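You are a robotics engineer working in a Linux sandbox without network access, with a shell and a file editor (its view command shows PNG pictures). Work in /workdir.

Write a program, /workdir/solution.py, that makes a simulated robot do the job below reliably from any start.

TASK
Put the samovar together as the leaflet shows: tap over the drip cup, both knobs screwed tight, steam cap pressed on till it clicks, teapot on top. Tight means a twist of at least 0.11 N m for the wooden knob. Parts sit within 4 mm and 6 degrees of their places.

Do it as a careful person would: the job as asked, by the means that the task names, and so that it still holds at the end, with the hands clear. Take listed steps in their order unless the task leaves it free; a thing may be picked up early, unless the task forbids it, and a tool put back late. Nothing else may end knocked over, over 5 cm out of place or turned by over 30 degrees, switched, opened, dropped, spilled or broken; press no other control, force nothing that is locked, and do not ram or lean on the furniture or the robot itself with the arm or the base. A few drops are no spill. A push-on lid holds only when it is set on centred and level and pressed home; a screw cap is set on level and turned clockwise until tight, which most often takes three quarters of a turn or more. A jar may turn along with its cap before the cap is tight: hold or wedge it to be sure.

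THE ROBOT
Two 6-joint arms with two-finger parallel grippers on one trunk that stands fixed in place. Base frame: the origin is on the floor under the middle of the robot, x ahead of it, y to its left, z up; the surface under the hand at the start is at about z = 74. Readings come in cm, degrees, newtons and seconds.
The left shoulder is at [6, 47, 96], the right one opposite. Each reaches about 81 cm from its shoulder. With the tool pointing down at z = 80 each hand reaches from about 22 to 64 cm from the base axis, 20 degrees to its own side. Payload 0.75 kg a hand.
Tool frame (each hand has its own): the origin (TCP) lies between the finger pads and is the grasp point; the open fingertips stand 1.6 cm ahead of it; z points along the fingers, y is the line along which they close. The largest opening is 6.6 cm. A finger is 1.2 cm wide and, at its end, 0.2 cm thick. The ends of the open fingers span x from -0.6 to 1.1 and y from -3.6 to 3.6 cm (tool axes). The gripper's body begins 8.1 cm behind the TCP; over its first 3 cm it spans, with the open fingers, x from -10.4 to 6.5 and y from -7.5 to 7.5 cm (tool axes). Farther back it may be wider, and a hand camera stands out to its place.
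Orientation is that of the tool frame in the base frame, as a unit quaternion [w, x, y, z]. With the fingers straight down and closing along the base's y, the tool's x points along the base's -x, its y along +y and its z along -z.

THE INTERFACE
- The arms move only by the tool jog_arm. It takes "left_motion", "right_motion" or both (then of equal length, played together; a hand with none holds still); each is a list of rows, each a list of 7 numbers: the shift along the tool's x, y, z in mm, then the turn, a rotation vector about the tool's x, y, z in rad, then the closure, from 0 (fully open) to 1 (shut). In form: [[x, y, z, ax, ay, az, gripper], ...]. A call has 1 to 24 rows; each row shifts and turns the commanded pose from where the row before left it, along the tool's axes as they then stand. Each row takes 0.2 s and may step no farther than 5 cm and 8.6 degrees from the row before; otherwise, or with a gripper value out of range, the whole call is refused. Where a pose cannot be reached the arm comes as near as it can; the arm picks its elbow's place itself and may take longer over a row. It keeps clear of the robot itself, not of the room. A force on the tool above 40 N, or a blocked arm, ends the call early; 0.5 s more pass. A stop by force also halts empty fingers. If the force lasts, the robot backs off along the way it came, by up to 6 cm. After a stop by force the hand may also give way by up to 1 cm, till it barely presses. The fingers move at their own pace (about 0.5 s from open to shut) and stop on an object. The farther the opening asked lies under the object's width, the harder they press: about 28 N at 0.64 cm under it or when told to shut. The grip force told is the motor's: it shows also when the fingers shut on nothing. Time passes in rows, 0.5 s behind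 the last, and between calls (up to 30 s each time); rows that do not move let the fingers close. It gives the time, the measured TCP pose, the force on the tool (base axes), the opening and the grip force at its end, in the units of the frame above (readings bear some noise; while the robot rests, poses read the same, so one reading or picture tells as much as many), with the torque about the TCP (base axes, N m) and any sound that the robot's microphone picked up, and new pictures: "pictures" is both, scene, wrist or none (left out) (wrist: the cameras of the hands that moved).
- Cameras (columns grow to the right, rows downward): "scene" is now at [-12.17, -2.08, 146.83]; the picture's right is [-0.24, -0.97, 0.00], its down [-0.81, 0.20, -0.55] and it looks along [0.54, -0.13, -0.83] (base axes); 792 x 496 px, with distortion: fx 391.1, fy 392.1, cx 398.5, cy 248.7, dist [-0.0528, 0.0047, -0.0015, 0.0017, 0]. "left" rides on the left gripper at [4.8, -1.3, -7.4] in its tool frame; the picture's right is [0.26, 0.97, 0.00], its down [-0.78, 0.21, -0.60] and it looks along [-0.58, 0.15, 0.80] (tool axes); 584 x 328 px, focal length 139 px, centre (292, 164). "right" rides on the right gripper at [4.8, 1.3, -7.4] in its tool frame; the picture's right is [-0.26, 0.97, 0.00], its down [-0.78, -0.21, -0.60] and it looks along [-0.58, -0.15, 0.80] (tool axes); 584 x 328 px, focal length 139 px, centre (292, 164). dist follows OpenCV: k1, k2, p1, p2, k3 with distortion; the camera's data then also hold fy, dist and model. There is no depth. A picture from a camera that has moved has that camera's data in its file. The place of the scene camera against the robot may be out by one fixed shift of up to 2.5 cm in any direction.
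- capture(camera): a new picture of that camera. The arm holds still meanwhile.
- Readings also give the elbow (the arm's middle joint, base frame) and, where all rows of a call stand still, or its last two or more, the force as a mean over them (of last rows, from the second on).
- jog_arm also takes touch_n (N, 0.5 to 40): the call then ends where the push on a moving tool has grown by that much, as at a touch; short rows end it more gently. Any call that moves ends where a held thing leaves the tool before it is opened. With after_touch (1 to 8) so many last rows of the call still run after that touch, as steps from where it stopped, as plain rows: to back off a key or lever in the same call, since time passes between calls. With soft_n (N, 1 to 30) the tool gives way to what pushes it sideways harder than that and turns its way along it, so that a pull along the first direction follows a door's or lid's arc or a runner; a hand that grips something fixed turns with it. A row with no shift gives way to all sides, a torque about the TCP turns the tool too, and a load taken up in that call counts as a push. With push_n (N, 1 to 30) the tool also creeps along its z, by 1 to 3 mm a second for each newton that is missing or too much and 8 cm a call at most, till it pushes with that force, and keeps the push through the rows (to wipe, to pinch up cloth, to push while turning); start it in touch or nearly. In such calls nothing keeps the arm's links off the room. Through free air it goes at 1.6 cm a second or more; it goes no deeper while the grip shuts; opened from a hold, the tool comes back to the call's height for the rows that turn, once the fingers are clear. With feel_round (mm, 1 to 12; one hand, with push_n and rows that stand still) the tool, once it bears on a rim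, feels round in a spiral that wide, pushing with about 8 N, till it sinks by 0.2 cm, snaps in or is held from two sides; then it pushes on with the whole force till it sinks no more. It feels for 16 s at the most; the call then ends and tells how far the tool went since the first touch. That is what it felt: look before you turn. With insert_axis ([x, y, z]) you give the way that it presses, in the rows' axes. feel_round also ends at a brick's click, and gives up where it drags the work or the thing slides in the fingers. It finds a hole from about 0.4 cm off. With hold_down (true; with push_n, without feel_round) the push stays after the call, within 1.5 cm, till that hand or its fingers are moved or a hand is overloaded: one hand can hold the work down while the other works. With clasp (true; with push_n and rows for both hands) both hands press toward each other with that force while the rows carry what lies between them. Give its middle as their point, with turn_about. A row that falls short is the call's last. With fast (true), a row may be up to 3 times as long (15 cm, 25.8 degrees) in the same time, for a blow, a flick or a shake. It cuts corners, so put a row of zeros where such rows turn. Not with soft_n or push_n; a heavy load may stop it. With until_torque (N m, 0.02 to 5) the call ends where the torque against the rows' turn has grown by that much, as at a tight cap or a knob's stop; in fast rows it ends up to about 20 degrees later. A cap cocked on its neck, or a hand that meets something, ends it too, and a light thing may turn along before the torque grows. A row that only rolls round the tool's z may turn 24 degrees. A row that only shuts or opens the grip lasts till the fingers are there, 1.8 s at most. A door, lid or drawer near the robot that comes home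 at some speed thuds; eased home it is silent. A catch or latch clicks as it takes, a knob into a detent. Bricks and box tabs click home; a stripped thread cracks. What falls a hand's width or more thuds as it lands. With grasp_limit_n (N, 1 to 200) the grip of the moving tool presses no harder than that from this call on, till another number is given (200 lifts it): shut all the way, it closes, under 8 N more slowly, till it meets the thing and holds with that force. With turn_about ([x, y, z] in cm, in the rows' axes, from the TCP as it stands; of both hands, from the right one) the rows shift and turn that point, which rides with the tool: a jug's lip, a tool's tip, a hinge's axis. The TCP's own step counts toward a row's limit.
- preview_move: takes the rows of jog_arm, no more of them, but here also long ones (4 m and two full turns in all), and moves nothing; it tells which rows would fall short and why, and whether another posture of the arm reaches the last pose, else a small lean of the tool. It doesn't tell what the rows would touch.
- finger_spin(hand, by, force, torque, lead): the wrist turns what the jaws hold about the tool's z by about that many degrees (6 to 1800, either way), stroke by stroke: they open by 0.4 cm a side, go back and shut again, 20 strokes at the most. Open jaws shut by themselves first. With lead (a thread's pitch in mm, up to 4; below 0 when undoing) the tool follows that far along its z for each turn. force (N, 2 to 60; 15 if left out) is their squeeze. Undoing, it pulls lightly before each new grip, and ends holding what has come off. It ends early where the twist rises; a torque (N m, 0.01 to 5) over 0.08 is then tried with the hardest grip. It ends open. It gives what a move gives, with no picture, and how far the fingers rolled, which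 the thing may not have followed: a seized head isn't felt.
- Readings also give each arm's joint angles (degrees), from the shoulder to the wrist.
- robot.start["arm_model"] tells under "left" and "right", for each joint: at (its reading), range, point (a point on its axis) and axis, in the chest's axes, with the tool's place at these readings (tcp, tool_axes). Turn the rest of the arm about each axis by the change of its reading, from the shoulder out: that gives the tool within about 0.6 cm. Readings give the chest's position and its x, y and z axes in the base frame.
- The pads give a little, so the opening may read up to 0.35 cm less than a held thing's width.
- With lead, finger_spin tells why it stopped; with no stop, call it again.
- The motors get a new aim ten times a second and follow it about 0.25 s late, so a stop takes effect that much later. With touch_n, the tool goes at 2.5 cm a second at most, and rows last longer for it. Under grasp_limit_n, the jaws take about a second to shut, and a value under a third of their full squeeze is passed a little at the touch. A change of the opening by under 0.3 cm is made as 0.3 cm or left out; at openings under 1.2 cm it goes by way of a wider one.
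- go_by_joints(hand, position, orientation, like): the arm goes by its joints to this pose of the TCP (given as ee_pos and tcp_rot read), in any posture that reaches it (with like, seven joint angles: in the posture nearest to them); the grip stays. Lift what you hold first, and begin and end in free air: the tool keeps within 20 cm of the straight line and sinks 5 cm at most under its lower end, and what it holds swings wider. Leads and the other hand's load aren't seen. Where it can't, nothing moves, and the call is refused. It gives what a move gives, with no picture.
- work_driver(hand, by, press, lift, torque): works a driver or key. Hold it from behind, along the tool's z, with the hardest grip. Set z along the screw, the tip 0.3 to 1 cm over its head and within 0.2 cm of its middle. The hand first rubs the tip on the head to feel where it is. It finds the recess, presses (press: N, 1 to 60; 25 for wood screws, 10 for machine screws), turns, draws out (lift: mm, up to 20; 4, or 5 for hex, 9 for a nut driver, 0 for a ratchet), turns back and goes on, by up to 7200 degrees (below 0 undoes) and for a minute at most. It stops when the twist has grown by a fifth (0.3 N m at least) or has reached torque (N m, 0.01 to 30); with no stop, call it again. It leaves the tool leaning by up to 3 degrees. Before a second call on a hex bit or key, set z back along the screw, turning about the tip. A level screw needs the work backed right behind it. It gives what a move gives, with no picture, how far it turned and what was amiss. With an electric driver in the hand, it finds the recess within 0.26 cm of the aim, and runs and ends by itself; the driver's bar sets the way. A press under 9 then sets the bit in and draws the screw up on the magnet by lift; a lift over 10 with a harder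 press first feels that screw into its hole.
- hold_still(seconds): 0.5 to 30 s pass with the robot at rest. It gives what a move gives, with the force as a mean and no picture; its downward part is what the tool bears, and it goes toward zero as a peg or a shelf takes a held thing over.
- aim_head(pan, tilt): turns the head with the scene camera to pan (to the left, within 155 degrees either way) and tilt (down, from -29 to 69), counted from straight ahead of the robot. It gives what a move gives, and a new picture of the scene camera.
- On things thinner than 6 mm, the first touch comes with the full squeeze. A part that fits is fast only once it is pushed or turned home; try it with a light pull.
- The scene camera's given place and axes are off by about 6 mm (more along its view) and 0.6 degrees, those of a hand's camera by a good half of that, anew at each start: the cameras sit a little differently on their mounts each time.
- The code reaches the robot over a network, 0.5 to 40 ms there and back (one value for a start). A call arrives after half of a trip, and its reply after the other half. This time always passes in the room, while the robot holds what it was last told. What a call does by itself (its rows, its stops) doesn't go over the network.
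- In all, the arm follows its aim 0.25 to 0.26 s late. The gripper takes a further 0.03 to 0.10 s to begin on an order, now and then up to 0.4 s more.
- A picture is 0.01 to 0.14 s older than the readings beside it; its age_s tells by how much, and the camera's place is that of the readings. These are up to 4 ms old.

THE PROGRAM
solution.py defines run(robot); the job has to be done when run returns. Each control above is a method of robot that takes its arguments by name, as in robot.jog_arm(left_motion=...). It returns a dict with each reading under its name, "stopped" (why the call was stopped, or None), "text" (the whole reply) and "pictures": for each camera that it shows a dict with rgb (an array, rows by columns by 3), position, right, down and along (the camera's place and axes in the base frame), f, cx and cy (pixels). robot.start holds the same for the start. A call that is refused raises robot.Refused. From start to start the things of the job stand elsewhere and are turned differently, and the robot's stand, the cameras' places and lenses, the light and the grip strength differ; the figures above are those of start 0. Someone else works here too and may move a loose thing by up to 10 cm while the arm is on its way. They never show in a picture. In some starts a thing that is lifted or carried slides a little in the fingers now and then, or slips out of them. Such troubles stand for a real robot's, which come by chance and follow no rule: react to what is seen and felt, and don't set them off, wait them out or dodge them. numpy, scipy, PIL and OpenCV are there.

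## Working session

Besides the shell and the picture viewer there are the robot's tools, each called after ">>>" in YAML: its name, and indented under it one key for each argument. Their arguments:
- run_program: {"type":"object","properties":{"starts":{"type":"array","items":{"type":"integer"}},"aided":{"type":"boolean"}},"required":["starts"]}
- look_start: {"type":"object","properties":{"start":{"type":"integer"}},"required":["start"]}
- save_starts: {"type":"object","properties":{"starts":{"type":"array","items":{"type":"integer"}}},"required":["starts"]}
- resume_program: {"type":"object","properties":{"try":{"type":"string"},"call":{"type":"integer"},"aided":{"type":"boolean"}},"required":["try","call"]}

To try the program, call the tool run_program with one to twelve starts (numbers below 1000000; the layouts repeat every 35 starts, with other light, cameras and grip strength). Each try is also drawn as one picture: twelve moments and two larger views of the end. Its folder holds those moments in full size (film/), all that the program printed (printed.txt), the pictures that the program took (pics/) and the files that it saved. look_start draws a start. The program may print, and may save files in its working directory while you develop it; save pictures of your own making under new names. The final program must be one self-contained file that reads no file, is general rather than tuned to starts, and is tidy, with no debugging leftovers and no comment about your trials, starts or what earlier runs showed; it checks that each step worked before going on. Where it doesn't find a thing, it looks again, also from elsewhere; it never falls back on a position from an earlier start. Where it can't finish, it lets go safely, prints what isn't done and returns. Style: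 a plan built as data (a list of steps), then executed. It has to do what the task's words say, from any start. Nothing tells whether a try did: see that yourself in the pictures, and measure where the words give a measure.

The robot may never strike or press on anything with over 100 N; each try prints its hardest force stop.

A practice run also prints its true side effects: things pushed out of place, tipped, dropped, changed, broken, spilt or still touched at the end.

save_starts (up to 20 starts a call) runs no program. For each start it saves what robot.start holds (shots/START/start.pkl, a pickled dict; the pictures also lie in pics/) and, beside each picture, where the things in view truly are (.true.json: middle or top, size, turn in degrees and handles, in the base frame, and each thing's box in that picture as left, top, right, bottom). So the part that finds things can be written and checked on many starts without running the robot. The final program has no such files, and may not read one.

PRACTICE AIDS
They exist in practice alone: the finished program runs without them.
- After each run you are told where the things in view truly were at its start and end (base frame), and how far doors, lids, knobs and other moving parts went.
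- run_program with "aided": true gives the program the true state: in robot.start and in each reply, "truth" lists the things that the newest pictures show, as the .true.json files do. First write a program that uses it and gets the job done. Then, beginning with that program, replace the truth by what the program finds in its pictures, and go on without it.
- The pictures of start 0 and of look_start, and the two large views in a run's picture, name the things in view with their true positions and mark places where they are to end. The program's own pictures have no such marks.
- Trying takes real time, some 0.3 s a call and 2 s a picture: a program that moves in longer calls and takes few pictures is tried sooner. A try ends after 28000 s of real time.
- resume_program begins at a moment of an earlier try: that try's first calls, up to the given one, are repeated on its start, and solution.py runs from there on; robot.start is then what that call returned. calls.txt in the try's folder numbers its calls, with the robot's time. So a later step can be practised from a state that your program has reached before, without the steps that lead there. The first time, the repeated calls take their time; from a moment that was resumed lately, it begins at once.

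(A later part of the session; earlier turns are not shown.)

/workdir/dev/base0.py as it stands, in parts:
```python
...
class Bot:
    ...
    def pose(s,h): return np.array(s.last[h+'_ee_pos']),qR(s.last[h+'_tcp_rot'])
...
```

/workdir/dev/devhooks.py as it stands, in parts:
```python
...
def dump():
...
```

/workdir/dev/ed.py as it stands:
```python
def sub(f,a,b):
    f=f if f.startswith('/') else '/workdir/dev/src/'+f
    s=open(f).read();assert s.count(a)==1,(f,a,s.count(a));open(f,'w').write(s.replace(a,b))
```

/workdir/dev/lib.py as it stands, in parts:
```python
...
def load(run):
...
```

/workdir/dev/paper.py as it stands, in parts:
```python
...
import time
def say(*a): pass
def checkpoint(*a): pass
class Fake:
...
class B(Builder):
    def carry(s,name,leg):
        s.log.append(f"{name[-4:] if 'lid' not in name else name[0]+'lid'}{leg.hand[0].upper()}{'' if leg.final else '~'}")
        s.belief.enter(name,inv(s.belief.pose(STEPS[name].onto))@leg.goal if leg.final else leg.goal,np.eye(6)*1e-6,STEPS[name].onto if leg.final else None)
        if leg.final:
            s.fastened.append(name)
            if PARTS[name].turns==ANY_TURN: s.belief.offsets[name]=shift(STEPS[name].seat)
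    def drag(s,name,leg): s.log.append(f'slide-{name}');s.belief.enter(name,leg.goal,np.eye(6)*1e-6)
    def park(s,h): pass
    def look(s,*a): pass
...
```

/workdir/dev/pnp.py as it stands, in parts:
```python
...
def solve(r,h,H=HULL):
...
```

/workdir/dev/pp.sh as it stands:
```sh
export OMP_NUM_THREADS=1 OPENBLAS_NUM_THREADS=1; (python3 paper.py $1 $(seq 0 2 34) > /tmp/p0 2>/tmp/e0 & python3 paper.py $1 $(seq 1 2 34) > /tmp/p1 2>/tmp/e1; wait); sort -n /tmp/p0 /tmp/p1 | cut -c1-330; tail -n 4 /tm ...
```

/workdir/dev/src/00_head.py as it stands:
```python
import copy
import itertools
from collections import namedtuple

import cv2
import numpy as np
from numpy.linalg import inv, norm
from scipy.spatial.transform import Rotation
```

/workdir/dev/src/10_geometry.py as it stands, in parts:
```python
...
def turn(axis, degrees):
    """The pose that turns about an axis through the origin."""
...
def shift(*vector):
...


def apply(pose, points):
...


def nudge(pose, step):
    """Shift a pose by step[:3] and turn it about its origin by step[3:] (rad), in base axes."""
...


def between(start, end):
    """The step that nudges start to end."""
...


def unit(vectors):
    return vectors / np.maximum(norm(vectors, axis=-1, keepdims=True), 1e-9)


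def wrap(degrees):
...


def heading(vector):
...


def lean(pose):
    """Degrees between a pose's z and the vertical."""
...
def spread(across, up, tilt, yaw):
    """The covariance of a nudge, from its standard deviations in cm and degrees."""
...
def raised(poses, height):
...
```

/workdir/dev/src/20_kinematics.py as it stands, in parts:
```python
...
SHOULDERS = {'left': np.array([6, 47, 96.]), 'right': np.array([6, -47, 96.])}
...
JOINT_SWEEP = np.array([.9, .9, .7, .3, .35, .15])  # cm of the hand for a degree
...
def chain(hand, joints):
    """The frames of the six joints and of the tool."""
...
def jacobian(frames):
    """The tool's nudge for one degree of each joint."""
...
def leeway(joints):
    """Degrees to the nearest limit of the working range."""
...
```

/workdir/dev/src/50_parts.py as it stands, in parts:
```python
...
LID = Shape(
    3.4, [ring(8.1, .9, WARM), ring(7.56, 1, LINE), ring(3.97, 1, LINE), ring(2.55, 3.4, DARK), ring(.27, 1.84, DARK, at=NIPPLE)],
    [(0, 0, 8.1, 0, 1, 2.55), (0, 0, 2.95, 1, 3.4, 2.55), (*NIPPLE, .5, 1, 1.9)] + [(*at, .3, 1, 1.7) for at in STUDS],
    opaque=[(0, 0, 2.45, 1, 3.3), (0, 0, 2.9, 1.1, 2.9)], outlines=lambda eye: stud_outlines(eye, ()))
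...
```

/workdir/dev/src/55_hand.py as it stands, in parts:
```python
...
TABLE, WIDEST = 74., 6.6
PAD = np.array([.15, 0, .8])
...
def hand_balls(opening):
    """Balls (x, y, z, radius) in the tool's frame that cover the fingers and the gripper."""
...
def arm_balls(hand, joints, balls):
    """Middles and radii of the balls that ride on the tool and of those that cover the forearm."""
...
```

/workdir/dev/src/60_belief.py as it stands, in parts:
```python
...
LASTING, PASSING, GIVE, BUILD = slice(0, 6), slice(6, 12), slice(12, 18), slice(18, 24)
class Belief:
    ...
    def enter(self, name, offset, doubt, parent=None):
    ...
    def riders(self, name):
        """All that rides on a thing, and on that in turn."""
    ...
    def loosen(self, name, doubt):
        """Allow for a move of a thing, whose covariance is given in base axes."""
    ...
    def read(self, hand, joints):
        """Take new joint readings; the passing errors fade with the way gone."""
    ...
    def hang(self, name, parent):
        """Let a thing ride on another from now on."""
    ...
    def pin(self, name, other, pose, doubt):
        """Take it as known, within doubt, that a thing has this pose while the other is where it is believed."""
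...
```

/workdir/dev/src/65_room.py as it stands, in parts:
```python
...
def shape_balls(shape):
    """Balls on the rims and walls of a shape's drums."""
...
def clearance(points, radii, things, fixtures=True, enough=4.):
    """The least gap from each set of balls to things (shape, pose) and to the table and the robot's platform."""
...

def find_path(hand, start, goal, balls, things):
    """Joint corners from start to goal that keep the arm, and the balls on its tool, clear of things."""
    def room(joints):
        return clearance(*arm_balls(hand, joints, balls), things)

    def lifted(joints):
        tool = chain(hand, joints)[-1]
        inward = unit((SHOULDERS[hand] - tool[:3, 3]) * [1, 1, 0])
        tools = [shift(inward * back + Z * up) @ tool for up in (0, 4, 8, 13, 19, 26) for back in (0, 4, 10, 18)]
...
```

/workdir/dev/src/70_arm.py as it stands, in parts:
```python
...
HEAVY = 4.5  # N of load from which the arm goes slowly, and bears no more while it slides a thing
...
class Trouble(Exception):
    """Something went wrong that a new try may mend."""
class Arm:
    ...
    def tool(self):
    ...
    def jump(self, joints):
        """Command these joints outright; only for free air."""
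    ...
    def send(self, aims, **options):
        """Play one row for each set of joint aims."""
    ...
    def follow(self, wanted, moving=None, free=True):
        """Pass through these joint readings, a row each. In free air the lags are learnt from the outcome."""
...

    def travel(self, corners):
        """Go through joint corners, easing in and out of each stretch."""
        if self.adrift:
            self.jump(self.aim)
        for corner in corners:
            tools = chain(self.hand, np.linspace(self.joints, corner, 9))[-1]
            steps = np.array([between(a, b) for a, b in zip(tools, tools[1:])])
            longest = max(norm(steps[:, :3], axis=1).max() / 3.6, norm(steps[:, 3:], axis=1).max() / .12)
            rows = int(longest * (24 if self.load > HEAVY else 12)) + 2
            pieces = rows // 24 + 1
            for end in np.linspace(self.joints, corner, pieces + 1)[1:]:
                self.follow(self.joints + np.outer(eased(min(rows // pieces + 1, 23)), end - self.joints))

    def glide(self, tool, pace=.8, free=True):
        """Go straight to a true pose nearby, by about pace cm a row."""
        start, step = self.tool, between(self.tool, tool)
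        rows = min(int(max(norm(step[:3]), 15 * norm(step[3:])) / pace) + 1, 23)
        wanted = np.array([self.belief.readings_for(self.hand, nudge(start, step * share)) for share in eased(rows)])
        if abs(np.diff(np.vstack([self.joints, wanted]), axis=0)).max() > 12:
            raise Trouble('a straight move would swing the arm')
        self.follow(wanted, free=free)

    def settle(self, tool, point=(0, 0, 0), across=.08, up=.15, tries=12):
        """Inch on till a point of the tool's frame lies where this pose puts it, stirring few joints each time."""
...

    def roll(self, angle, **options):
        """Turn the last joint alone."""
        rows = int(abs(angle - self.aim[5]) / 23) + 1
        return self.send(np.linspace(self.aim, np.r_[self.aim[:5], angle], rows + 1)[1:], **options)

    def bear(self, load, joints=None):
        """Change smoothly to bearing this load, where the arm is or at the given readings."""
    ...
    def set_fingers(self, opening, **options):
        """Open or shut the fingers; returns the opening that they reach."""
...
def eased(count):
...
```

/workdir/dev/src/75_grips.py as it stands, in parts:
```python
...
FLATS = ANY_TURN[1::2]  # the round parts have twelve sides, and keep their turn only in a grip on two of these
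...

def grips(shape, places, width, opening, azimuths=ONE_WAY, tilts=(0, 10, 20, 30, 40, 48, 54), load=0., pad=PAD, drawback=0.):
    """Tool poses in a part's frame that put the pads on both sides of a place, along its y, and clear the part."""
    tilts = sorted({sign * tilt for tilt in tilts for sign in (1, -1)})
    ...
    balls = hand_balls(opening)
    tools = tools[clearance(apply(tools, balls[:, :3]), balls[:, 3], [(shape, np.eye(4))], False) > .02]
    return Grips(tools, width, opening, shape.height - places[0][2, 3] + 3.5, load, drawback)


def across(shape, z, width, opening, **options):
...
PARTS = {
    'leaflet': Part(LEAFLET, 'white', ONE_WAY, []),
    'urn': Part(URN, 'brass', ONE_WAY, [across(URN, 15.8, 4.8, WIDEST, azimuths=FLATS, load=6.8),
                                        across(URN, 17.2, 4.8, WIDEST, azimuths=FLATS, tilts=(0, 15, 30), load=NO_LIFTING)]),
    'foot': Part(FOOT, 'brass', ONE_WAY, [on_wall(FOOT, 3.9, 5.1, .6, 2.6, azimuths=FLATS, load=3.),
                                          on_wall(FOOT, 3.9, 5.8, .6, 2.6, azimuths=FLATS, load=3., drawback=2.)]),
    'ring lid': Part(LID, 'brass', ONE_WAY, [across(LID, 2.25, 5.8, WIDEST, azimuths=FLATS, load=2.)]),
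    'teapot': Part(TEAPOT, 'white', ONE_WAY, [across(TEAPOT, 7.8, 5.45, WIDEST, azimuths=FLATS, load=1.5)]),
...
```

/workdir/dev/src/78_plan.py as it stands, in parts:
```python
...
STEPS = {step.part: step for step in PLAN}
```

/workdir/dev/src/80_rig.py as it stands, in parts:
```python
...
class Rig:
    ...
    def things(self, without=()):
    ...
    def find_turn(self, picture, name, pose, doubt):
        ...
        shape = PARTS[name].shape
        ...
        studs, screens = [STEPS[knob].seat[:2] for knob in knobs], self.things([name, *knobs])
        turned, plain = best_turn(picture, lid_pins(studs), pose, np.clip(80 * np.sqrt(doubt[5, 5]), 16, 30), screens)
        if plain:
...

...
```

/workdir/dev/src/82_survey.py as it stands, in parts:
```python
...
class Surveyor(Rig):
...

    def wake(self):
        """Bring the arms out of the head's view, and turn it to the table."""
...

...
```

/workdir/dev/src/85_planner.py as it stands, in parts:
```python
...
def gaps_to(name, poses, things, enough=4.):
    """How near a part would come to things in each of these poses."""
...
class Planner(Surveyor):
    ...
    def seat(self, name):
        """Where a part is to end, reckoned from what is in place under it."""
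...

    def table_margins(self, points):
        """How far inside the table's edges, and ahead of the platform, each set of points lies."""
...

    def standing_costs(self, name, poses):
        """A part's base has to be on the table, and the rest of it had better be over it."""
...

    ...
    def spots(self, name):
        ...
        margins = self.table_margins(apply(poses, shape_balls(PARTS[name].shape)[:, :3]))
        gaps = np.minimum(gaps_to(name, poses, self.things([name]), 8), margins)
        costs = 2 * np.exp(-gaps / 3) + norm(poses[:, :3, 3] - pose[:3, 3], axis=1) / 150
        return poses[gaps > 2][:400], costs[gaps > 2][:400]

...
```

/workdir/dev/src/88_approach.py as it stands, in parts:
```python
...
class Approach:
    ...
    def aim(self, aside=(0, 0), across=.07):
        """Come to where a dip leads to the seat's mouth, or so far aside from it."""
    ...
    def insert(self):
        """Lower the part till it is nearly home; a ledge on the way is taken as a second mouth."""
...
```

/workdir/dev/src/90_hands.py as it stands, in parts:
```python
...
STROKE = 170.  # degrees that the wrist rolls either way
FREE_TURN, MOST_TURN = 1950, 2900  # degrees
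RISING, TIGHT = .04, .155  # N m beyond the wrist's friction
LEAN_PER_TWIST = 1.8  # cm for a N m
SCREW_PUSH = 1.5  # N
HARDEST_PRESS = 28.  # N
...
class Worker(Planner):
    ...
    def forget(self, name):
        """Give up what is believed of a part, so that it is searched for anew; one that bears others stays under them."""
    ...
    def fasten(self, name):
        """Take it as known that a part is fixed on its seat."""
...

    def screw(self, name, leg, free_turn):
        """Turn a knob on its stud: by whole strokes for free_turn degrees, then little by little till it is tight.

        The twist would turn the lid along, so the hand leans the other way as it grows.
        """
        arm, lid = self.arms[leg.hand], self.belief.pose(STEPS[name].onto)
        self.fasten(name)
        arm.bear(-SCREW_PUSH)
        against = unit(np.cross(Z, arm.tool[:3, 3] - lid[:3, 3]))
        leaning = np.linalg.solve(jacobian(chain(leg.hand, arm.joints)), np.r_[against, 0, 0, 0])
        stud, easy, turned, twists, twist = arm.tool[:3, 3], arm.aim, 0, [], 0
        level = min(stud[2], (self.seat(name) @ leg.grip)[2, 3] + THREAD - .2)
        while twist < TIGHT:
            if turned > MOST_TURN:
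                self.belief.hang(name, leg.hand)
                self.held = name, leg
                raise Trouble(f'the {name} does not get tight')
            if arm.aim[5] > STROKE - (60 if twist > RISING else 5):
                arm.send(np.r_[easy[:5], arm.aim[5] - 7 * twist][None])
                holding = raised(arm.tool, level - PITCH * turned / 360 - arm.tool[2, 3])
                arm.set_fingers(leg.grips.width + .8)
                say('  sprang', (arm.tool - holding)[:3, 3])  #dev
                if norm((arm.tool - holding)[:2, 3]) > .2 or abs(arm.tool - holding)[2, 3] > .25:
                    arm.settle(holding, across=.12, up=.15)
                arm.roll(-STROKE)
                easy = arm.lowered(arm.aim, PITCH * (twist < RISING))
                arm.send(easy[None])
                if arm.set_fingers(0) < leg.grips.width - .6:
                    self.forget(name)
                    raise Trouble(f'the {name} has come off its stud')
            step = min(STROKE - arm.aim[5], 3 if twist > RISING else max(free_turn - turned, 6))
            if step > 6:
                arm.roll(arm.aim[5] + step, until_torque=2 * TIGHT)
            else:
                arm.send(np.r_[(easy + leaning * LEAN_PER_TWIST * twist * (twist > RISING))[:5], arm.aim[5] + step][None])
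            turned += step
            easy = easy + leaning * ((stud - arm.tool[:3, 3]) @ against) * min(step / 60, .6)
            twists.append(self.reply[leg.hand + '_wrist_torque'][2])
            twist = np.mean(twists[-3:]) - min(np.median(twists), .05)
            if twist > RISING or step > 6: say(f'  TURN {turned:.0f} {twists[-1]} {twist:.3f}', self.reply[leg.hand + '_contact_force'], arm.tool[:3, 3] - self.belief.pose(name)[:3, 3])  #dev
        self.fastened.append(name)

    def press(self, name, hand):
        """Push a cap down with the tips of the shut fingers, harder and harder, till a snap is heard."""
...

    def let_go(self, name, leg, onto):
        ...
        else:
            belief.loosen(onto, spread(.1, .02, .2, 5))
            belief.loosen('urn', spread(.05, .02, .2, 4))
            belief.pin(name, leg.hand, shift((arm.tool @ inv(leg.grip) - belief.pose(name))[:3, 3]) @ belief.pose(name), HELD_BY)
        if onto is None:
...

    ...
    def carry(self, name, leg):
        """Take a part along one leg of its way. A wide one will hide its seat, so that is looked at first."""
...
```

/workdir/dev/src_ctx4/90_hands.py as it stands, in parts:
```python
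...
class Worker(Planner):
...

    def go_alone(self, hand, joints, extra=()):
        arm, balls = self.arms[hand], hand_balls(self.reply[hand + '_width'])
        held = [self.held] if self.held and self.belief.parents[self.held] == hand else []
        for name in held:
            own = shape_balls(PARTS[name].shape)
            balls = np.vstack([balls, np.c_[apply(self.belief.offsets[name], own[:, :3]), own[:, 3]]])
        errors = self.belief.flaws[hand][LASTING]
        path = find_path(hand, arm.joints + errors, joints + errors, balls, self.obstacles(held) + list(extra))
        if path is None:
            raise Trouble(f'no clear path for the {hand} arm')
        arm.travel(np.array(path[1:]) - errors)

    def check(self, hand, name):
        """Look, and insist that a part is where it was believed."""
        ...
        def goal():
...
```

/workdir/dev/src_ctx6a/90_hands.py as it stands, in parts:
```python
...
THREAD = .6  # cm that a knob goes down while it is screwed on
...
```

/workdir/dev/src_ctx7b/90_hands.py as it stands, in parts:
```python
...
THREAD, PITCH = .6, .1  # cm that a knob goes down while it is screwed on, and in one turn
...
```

```bash
cd /workdir/dev; cat > /tmp/e3.py <<'E'
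import sys; sys.path.insert(0,'/workdir/dev')
from ed import sub
sub('00_head.py','''from scipy.spatial.transform import Rotation''','''from scipy.sparse import csgraph, csr_matrix
from scipy.spatial import cKDTree
from scipy.spatial.transform import Rotation''')
sub('10_geometry.py','''def unit(vectors):''','''def strides(poses):
    return np.array([between(start, end) for start, end in zip(poses, poses[1:])])


def unit(vectors):''')
s=open('/workdir/dev/src/65_room.py').read()
s=s[:s.index('def find_path')]+'''class Route:
    """Ways for an arm, with the balls on its tool, from one set of joint angles to another among things.

    A way is a list of stretches, each a row of joint angles that the arm passes without a halt.
    """

    def __init__(self, hand, start, goal, balls, things):
        self.hand, self.start, self.goal, self.balls, self.things = hand, start, goal, balls, things
        self.ends = chain(hand, np.array([start, goal]))[-1]
        self.end_gaps = clearance(*arm_balls(hand, np.array([start, goal]), balls), things, enough=2.5) - .3
        self.shortfalls = {}

    def needed(self, joints):
        """The gap to keep; less near an end that has less."""
        distances = norm(chain(self.hand, joints)[-1][..., None, :3, 3] - self.ends[:, :3, 3], axis=-1)
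        return np.minimum((self.end_gaps + .3 * distances).min(-1), 2.5)

    def shortfall(self, start, end):
        key = start.tobytes() + end.tobytes()
        if key not in self.shortfalls:
            joints = np.linspace(start, end, int(abs((end - start) * JOINT_SWEEP).sum() / 1.5) + 2)
            self.shortfalls[key] = (self.needed(joints) - clearance(*arm_balls(self.hand, joints, self.balls), self.things)).max(initial=0)
        return self.shortfalls[key]

    def short_way(self):
        """The shortest clear way with at most one corner over each end; None if there is none."""
        def corners(tool):
            inward = unit((SHOULDERS[self.hand] - tool[:3, 3]) * [1, 1, 0])
            tools = [shift(inward * back + Z * up) @ tool for up in (0, 4, 8, 13, 19, 26) for back in (0, 4, 10, 18)]
            return [[]] + [[corner] for corner in solve(self.hand, np.array(tools[1:])) if leeway(corner) > -3]

        paths = [[self.start, *first, *second, self.goal] for first, second in itertools.product(*map(corners, self.ends))]
        paths.sort(key=lambda path: norm(np.diff(path, axis=0) * JOINT_SWEEP, axis=1).sum() + 3 * len(path))
        best, least = None, .7
        for path in paths:
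            legs = list(zip(path, path[1:]))
            if least and all(self.shortfall(*leg) < least for leg in legs[::2] + legs[1::2]):
                best, least = [np.linspace(*leg, 9) for leg in legs], max(self.shortfall(*leg) for leg in legs)
        return best

    def safe_way(self, risk):
        """The clear way with the least risk, which is told for tool poses; if it can, it keeps the load from tipping."""
        steps = strides(chain(self.hand, np.linspace(self.start, self.goal, 9))[-1])
        shares = np.linspace(0, 1, int(max(norm(steps[:, :2].sum(0)) / 3, norm(steps[:, 3:], axis=1).sum() / .2)) + 3)
        first, last = self.ends
        *_, sine, cosine = Rotation.from_matrix(last[:3, :3] @ first[:3, :3].T).as_quat()
        twist = np.degrees(steps[:, 5].sum())
        twist += wrap(np.degrees(2 * np.arctan2(sine, cosine)) - twist)
        tipping = between(first, turn(Z, -twist) @ last)
        level = np.array([turn(Z, twist * share) @ nudge(first, tipping * share) for share in shares])
        for tools in (level, chain(self.hand, np.linspace(self.start, self.goal, len(shares)))[-1]):
            path = self.thread(tools, risk)
            if len(path) and all(self.shortfall(*leg) < .7 for leg in zip(path, path[1:])):
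                say('  safe way', tools is level)  #dev
                return [path]
        say('  NO safe way')  #dev
        return None

    def thread(self, tools, risk):
        """The joint angles of the cheapest way through a grid of places round the straight line, with the tool turned as in tools."""
        first, last = self.ends[:, :3, 3]
        count = int(abs(last[2] - first[2]) / 3) + 2
        levels = np.sort(np.r_[np.linspace(first[2], last[2], count), max(first[2], last[2]) + np.arange(3, 19, 3)])
        sideways = np.outer(np.arange(-15, 16, 3), turn(Z, heading(last - first))[:3, 1])
        grid = np.tile(tools[:, None, None], (1, len(sideways), len(levels), 1, 1))
        grid[..., :3, 3] = np.linspace(first, last, len(tools))[:, None, None] + sideways[:, None]
        grid[..., 2, 3] = levels
        joints = solve(self.hand, grid)
        costs = np.ravel([risk(poses) + self.crowding(angles) for poses, angles in zip(grid, joints)])
        cells, joints = np.indices(grid.shape[:3]).reshape(3, -1).T, joints.reshape(-1, 6)
        pairs = cKDTree(cells).query_pairs(1.8, output_type='ndarray')
        pairs = pairs[np.isfinite(costs[pairs]).all(1) & (np.ptp(joints[pairs], axis=1).max(1) < 40)]
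        graph = csr_matrix((costs[pairs].sum(1) * norm(np.ptp(cells[pairs], axis=1), axis=1), pairs.T), (len(costs),) * 2)
        source, target = (norm(grid - end, axis=(-1, -2)).argmin() for end in self.ends)
        onward, nodes = csgraph.dijkstra(graph, False, target, True)[1], [source]
        while onward[nodes[-1]] >= 0:
            nodes.append(onward[nodes[-1]])
        path = joints[nodes]
        path[1:-1] = (path[:-2] + 2 * path[1:-1] + path[2:]) / 4
        return path if len(path) > 1 else []

    def crowding(self, joints):
        """What speaks against these joint angles for their nearness to things and to the joints' limits."""
        balls, needed, slack = arm_balls(self.hand, joints, self.balls), self.needed(joints), leeway(joints)
        spare = clearance(*balls, self.things, False, 6) - needed
        free = (spare > 0) & (clearance(*balls, []) > needed - .4) & (slack > min(leeway(self.start), leeway(self.goal), 0) - 3)
        return np.where(free, 12 * np.exp(-spare.clip(0) / 1.2) + 3 * np.exp(-slack.clip(0) / 5), np.inf)
'''
open('/workdir/dev/src/65_room.py','w').write(s)

s=open('/workdir/dev/src/70_arm.py').read()
a=s.index('    def travel(self');b=s.index('    def glide')
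s=s[:a]+'''    def travel(self, stretches):
        """Pass along rows of joint readings, easing in and out of each."""
        if self.adrift:
            self.jump(self.aim)
        for stretch in stretches:
            steps = strides(chain(self.hand, stretch)[-1])
            gone = np.r_[0, np.maximum(norm(steps[:, :3], axis=1) / 3.6, norm(steps[:, 3:], axis=1) / .1).cumsum()]
            rows = int(gone[-1] * (3 if self.load > HEAVY else 1.5)) + 2
            pieces = rows // 24 + 1
            for piece in range(pieces):
                marks = gone[-1] * (piece + eased(min(rows // pieces + 1, 23))) / pieces
                self.follow(np.array([np.interp(marks, gone, angles) for angles in stretch.T]).T)

'''+s[b:]
open('/workdir/dev/src/70_arm.py','w').write(s)

s=open('/workdir/dev/src/85_planner.py').read()
a=s.index('    def table_margins');b=s.index('    def standing_costs')
tm=s[a:b];s=s[:a]+s[b:]
open('/workdir/dev/src/85_planner.py','w').write(s)
sub('85_planner.py','''        gaps = np.minimum(gaps_to(name, poses, self.things([name]), 8), margins)
        costs = 2 * np.exp(-gaps / 3) + norm(poses[:, :3, 3] - pose[:3, 3], axis=1) / 150
        return poses[gaps > 2][:400], costs[gaps > 2][:400]''','''        gaps = gaps_to(name, poses, self.things([name]), 8)
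        costs = 2 * np.exp(-gaps / 3) + 3 * np.exp(-margins / 7) + norm(poses[:, :3, 3] - pose[:3, 3], axis=1) / 150
        free = np.flatnonzero(np.minimum(gaps, margins) > 2)[:400]
        return poses[free], costs[free]''')
s=open('/workdir/dev/src/82_survey.py').read()
a=s.index('    def go_alone');b=s.index('    def wake')
s=s[:a]+'''    def go_alone(self, hand, joints, extra=()):
        arm, balls, errors = self.arms[hand], hand_balls(self.reply[hand + '_width']), self.belief.flaws[hand][LASTING]
        held = [name for name in self.belief.riders(hand) if name in self.known]
        for name in held:
            own = shape_balls(PARTS[name].shape)
            balls = np.vstack([balls, np.c_[apply(inv(arm.tool) @ self.belief.pose(name), own[:, :3]), own[:, 3]]])
        route = Route(hand, arm.joints + errors, joints + errors, balls, self.things(held) + list(extra))
        way = held and route.safe_way(lambda tools: self.risk(held[0], tools)) or route.short_way()
        if not way:
            raise Trouble(f'no clear path for the {hand} arm')
        arm.travel([stretch - errors for stretch in way])

'''+tm+'''    def risk(self, name, tools):
        """How bad a fall of the held part would be from each tool pose: from high up, near the table's edge, onto something."""
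        shape, places = PARTS[name].shape, (tools @ self.belief.offsets[name])[..., None, :3, 3]
        heights = (places[..., 0, 2] - TABLE).clip(0)
        onto_things = clearance(places * [1, 1, 0] + Z * (TABLE + 2), np.array([min(shape.radius, 8)]), self.things([name]), False) < 1
        return 1 + heights / 4 + 8 * np.exp(-self.table_margins(places).clip(-5) / (4 + heights / 3)) + 2 * onto_things

'''+s[b:]
open('/workdir/dev/src/82_survey.py','w').write(s)

# lid rise
sub('75_grips.py','''load=0., pad=PAD, drawback=0.):''','''load=0., pad=PAD, drawback=0., headroom=3.5):''')
sub('75_grips.py','''places[0][2, 3] + 3.5, load''','''places[0][2, 3] + headroom, load''')
sub('75_grips.py','''across(LID, 2.25, 5.8, WIDEST, azimuths=FLATS, load=2.)''','''across(LID, 2.25, 5.8, WIDEST, azimuths=FLATS, load=2., headroom=5.)''')

s=open('/workdir/dev/src/90_hands.py').read()
a=s.index('    def screw(self');b=s.index('    def press(self')
s=s[:a]+'''    def screw(self, name, leg, free_turn):
        """Turn a knob on its stud: by whole strokes for free_turn degrees, then little by little till it is tight.

        Each new grip is centred on the stud. The twist would turn the lid along, so the hand leans the other way as it grows.
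        """
        arm, lid = self.arms[leg.hand], self.belief.pose(STEPS[name].onto)
        self.fasten(name)
        self.belief.loosen(STEPS[name].onto, spread(.1, .02, .2, 20))
        self.belief.loosen('urn', spread(.05, .02, .2, 4))
        arm.bear(0)
        toward = inv(jacobian(chain(leg.hand, arm.joints)))[:5, :3]
        against = unit(np.cross(Z, arm.tool[:3, 3] - lid[:3, 3]))
        stud = np.r_[arm.tool[:2, 3], min(arm.tool[2, 3], (self.seat(name) @ leg.grip)[2, 3] + THREAD - .2)]
        easy, turned, twists, twist = arm.aim[:5], 0, [], 0
        while twist < TIGHT:
            if turned > MOST_TURN:
                self.belief.hang(name, leg.hand)
                self.held = name, leg
                raise Trouble(f'the {name} does not get tight')
            if arm.aim[5] > STROKE - (60 if twist > RISING else 5):
                arm.send(np.r_[easy, arm.aim[5] - 7 * twist][None])
                place = arm.tool[:3, 3] if twist > RISING else stud - Z * PITCH * turned / 360
                arm.set_fingers(leg.grips.width + 1)
                arm.roll(-STROKE)
                say('  sprang', arm.tool[:3, 3] - place)  #dev
                easy = easy + .7 * toward @ (place - arm.tool[:3, 3])
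                arm.settle(shift(place - arm.tool[:3, 3]) @ arm.tool, across=.17, up=.3)
                if arm.set_fingers(0) < leg.grips.width - .6:
                    self.forget(name)
                    raise Trouble(f'the {name} has come off its stud')
            step = min(STROKE - arm.aim[5], 3 if twist > RISING else max(free_turn - turned, 6))
            pushing = easy + toward @ (against * LEAN_PER_TWIST * twist * (twist > RISING) - Z * SCREW_PUSH)
            if step > 6:
                arm.roll(arm.aim[5] + step, pushing, until_torque=2 * TIGHT)
            else:
                arm.roll(arm.aim[5] + step, pushing)
            turned += step
            easy = easy + toward @ against * ((stud - arm.tool[:3, 3]) @ against) * min(step / 60, .4)
            twists.append(self.reply[leg.hand + '_wrist_torque'][2])
            twist = np.mean(twists[-3:]) - min(np.median(twists), .05)
            if twist > RISING or step > 6: say(f'  TURN {turned:.0f} {twists[-1]} {twist:.3f}', self.reply[leg.hand + '_contact_force'], arm.tool[:3, 3] - self.belief.pose(name)[:3, 3], self.reply[leg.hand + '_width'])  #dev
        self.fastened.append(name)

'''+s[b:]
s=s.replace('SCREW_PUSH = 1.5  # N','SCREW_PUSH = .25  # cm by which the hand aims under the knob while it turns it')
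open('/workdir/dev/src/90_hands.py','w').write(s)
sub('90_hands.py','''            belief.loosen(onto, spread(.1, .02, .2, 5))
            belief.loosen('urn', spread(.05, .02, .2, 4))
            belief.pin(name, leg.hand''','''            belief.pin(name, leg.hand''')
sub('70_arm.py','''    def roll(self, angle, **options):
        """Turn the last joint alone."""
        rows = int(abs(angle - self.aim[5]) / 23) + 1
        return self.send(np.linspace(self.aim, np.r_[self.aim[:5], angle], rows + 1)[1:], **options)
''','''    def roll(self, angle, others=None, **options):
        """Turn the last joint alone; where other aims are given for the rest, these are taken up with its first few degrees."""
        if others is not None:
            self.send(np.r_[others, np.clip(angle, self.aim[5] - 6, self.aim[5] + 6)][None])
        rows = int(np.ceil(abs(angle - self.aim[5]) / 23 - 1e-6))
        if rows:
            self.send(np.linspace(self.aim, np.r_[self.aim[:5], angle], rows + 1)[1:], **options)
''')
sub('80_rig.py','''np.clip(80 * np.sqrt(doubt[5, 5]), 16, 30)''','''np.clip(80 * np.sqrt(doubt[5, 5]), 16, 50)''')
E
python3 /tmp/e3.py
cat > paper2.py <<'E'
s=open('paper.py').read()
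s=s.replace("    def carry(s,name,leg):\n","""    def carry(s,name,leg):
        h=leg.hand;a=solve(h,raised(s.belief.pose(name)@leg.grip,3));b=solve(h,raised(leg.goal@leg.grip,2.5+STEPS[name].depth*leg.final))
        s.belief.joints[h]=a;s.belief.enter(name,inv(leg.grip),np.eye(6)*1e-6,h);s.reply={h+'_width':leg.grips.width}
        def tr(way):
            J=np.vstack(way);P=chain(h,J)[-1]@inv(leg.grip);d=norm(np.diff(P[:,:3,3],axis=0),axis=1)
            R.append((name,MSG[-1],P[:,2,3].max()-max(P[0,2,3],P[-1,2,3]),d.sum()/max(norm(P[0,:3,3]-P[-1,:3,3]),10),max(lean(p) for p in P)-max(lean(P[0]),lean(P[-1])),time.process_time()-t,s.table_margins(P[:,None,:3,3]).min(),P[:,:3,3]))
        s.arms[h].travel=tr;t=time.process_time();s.go_alone(h,b)
""").replace("def say(*a): pass\n","MSG=[];R=[]\ndef say(*a): MSG.append(' '.join(map(str,a)).strip())\n")
exec(s)
pickle.dump(R,open(f'/tmp/R{sys.argv[1]}.pkl','wb'))
E
cat > p2.sh <<'E'
export OMP_NUM_THREADS=1 OPENBLAS_NUM_THREADS=1; (python3 paper2.py $(seq 0 6 34) > /tmp/p0 2>/tmp/e0 & python3 paper2.py $(seq 3 6 34) > /tmp/p1 2>/tmp/e1; wait); sort -n /tmp/p0 /tmp/p1 | cut -c1-130; tail -n 4 /tmp/e0 /tmp/e1
python3 - <<'P'
import pickle,numpy as np,collections
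R=pickle.load(open('/tmp/R0.pkl','rb'))+pickle.load(open('/tmp/R3.pkl','rb'))
for n in dict.fromkeys(r[0] for r in R):
    q=[r for r in R if r[0]==n];A=np.array([r[2:7] for r in q])
    print(n,dict(collections.Counter(r[1][-5:] for r in q)),'over,detour,lean,cpu,margin mean',A.mean(0).round(1),'max',A.max(0).round(1)[:4],A.min(0)[4].round())
P
E
bash p2.sh
```

```text
0 OK 18 knobR~ knobR~ knobL~ knobL~ slide-foot slide-urn urnL~ 25s
3 OK 19  keyL~ knobL~ knobL~ knobL~ knobL~  capL~ slide-foot slide-urn 28s
6 OK 15  keyL~ knobL~ knobL~ slide-foot 21s
9 OK 18 urnL~ knobL~ knobR~ knobL~  capR~ tlidR~ slide-foot 23s
12 OK 17 urnL~ knobR~ knobR~ knobL~  capL~ slide-foot 24s
15 OK 16 knobL~ knobL~ knobR~  capR~ slide-foot 26s
18 OK 18  keyL~ knobR~ knobR~ knobL~ slide-foot knobL~ slide-urn 24s
21 OK 16  panL~ knobL~ knobL~ knobL~ slide-foot 27s
24 OK 16 knobL~ knobL~ knobL~  capL~ slide-foot 29s
27 OK 17  panL~ knobL~ knobL~ knobL~ knobL~ slide-foot 25s
30 OK 15 knobR~ knobR~ knobL~ slide-foot 18s
33 OK 20  panL~ rlidR~ knobL~ knobL~ knobL~ slide-foot knobL~ knobL~ slide-urn 24s
==> /tmp/e0 <==

==> /tmp/e1 <==
first knob {' True': 34} over,detour,lean,cpu,margin mean [ 2.9  1.2  0.   0.1 11.2] max [12.   2.   0.1  0.3] 2.0
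second knob {' True': 30, 'e way': 1} over,detour,lean,cpu,margin mean [ 2.8  1.4  0.   0.2 12.9] max [7.6 3.7 0.2 0.7] 4.0
ash pan {' True': 15} over,detour,lean,cpu,margin mean [ 3.5  1.3  0.   0.1 12.4] max [6.  2.  0.4 0.2] 6.0
grate {' True': 12} over,detour,lean,cpu,margin mean [ 3.   1.3  0.1  0.1 11.6] max [3.  1.5 0.2 0.1] 4.0
urn {' True': 15} over,detour,lean,cpu,margin mean [ 2.6  1.2  0.2  0.3 14.3] max [3.1 1.6 0.9 0.4] 8.0
tap key {' True': 15} over,detour,lean,cpu,margin mean [2.  1.2 0.  0.2 7.1] max [12.1  2.3  0.2  0.3] 0.0
ring lid {' True': 12, 'False': 1} over,detour,lean,cpu,margin mean [ 3.3  1.3  2.8  0.3 13.8] max [ 6.3  1.9 35.1  0.7] 8.0
steam cap {' True': 15, 'False': 1, 'e way': 1} over,detour,lean,cpu,margin mean [4.3 1.4 2.3 0.2 9.5] max [26.   2.9 33.6  0.7] 3.0
crown {' True': 12} over,detour,lean,cpu,margin mean [ 2.6  1.2  0.   0.3 12.2] max [3.  1.2 0.1 0.4] 6.0
teapot {' True': 12} over,detour,lean,cpu,margin mean [ 2.4  1.3  0.2  0.4 10.8] max [3.1 1.3 0.4 0.6] 8.0
teapot lid {' True': 12, 'False': 1} over,detour,lean,cpu,margin mean [2.6 1.4 3.  0.3 8.8] max [ 6.   1.7 35.7  1.1] 4.0
```

```bash
cd /workdir; wc -l dev/src/*; ls dev; ls | head -50
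```

```text
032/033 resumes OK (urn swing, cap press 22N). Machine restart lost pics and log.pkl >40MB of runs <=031
Run 034 (aided; 157,160-170): 8/12 OK. Failures all after slip-outs: 157 knob to floor, 160 teapot at lift, 163 knob at screw, 169 urn mid-carry
    12 dev/src/00_head.py
    89 dev/src/10_geometry.py
    69 dev/src/20_kinematics.py
    74 dev/src/30_marks.py
   182 dev/src/40_vision.py
   128 dev/src/50_parts.py
    38 dev/src/55_hand.py
   137 dev/src/60_belief.py
   123 dev/src/65_room.py
   167 dev/src/70_arm.py
    61 dev/src/75_grips.py
   154 dev/src/77_finder.py
    22 dev/src/78_plan.py
   206 dev/src/80_rig.py
   109 dev/src/82_survey.py
   306 dev/src/85_planner.py
   122 dev/src/88_approach.py
   290 dev/src/90_hands.py
   163 dev/src/95_job.py
  2452 total
a1.py
a2.py
a3.py
a4.py
a5.py
a6.py
a7.py
aided.py
az.py
base0.py
brief.sh
build.sh
c1.py
c2.py
c3.py
c4.py
c5.py
cal.py
calls.py
cf.py
ck.sh
ck2.sh
cp1.py
cp2.py
dbg.py
devhooks.py
e1.py
e10.py
e11.py
e2.py
e3.py
e4.py
e5.py
e6.py
e7.py
e8.py
e9.py
eb.py
eb2.py
eb3.py
ed.py
err.pkl
f.sh
f1.py
f2.py
f3.py
f4.py
f5.py
fin.py
ft.py
g.sh
g1.py
g2.py
g3.py
g4.py
h1.py
h2.py
h3.py
k1.py
k2.py
k3.py
kn.py
last.py
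lib.py
lk.py
lk2.py
lk3.py
lo.py
ly.py
ly2.py
m1.py
m2.py
m3.py
m4.py
m5.py
m6.py
main.py
mem.py
mont.py
mv.py
p2.sh
p33.py
paper.py
paper2.py
pk.py
pk2.py
pnp.py
pp.sh
pr.py
s1.py
show.sh
so.py
src
src_ctx4
src_ctx6a
src_ctx7a
src_ctx7b
src_ctx8a
src_ctx9a
sw.py
sx.py
t1.py
t2.py
t3.py
t4.py
t5.py
tabc.py
tb.py
tz.py
us.py
us2.py
uy.py
uy2.py
uy3.py
v2.py
views.py
wrist.pkl
zoom.py
dev
k0.py
pics
runs
shots
solution.py
start0
tab.py
v.png
```

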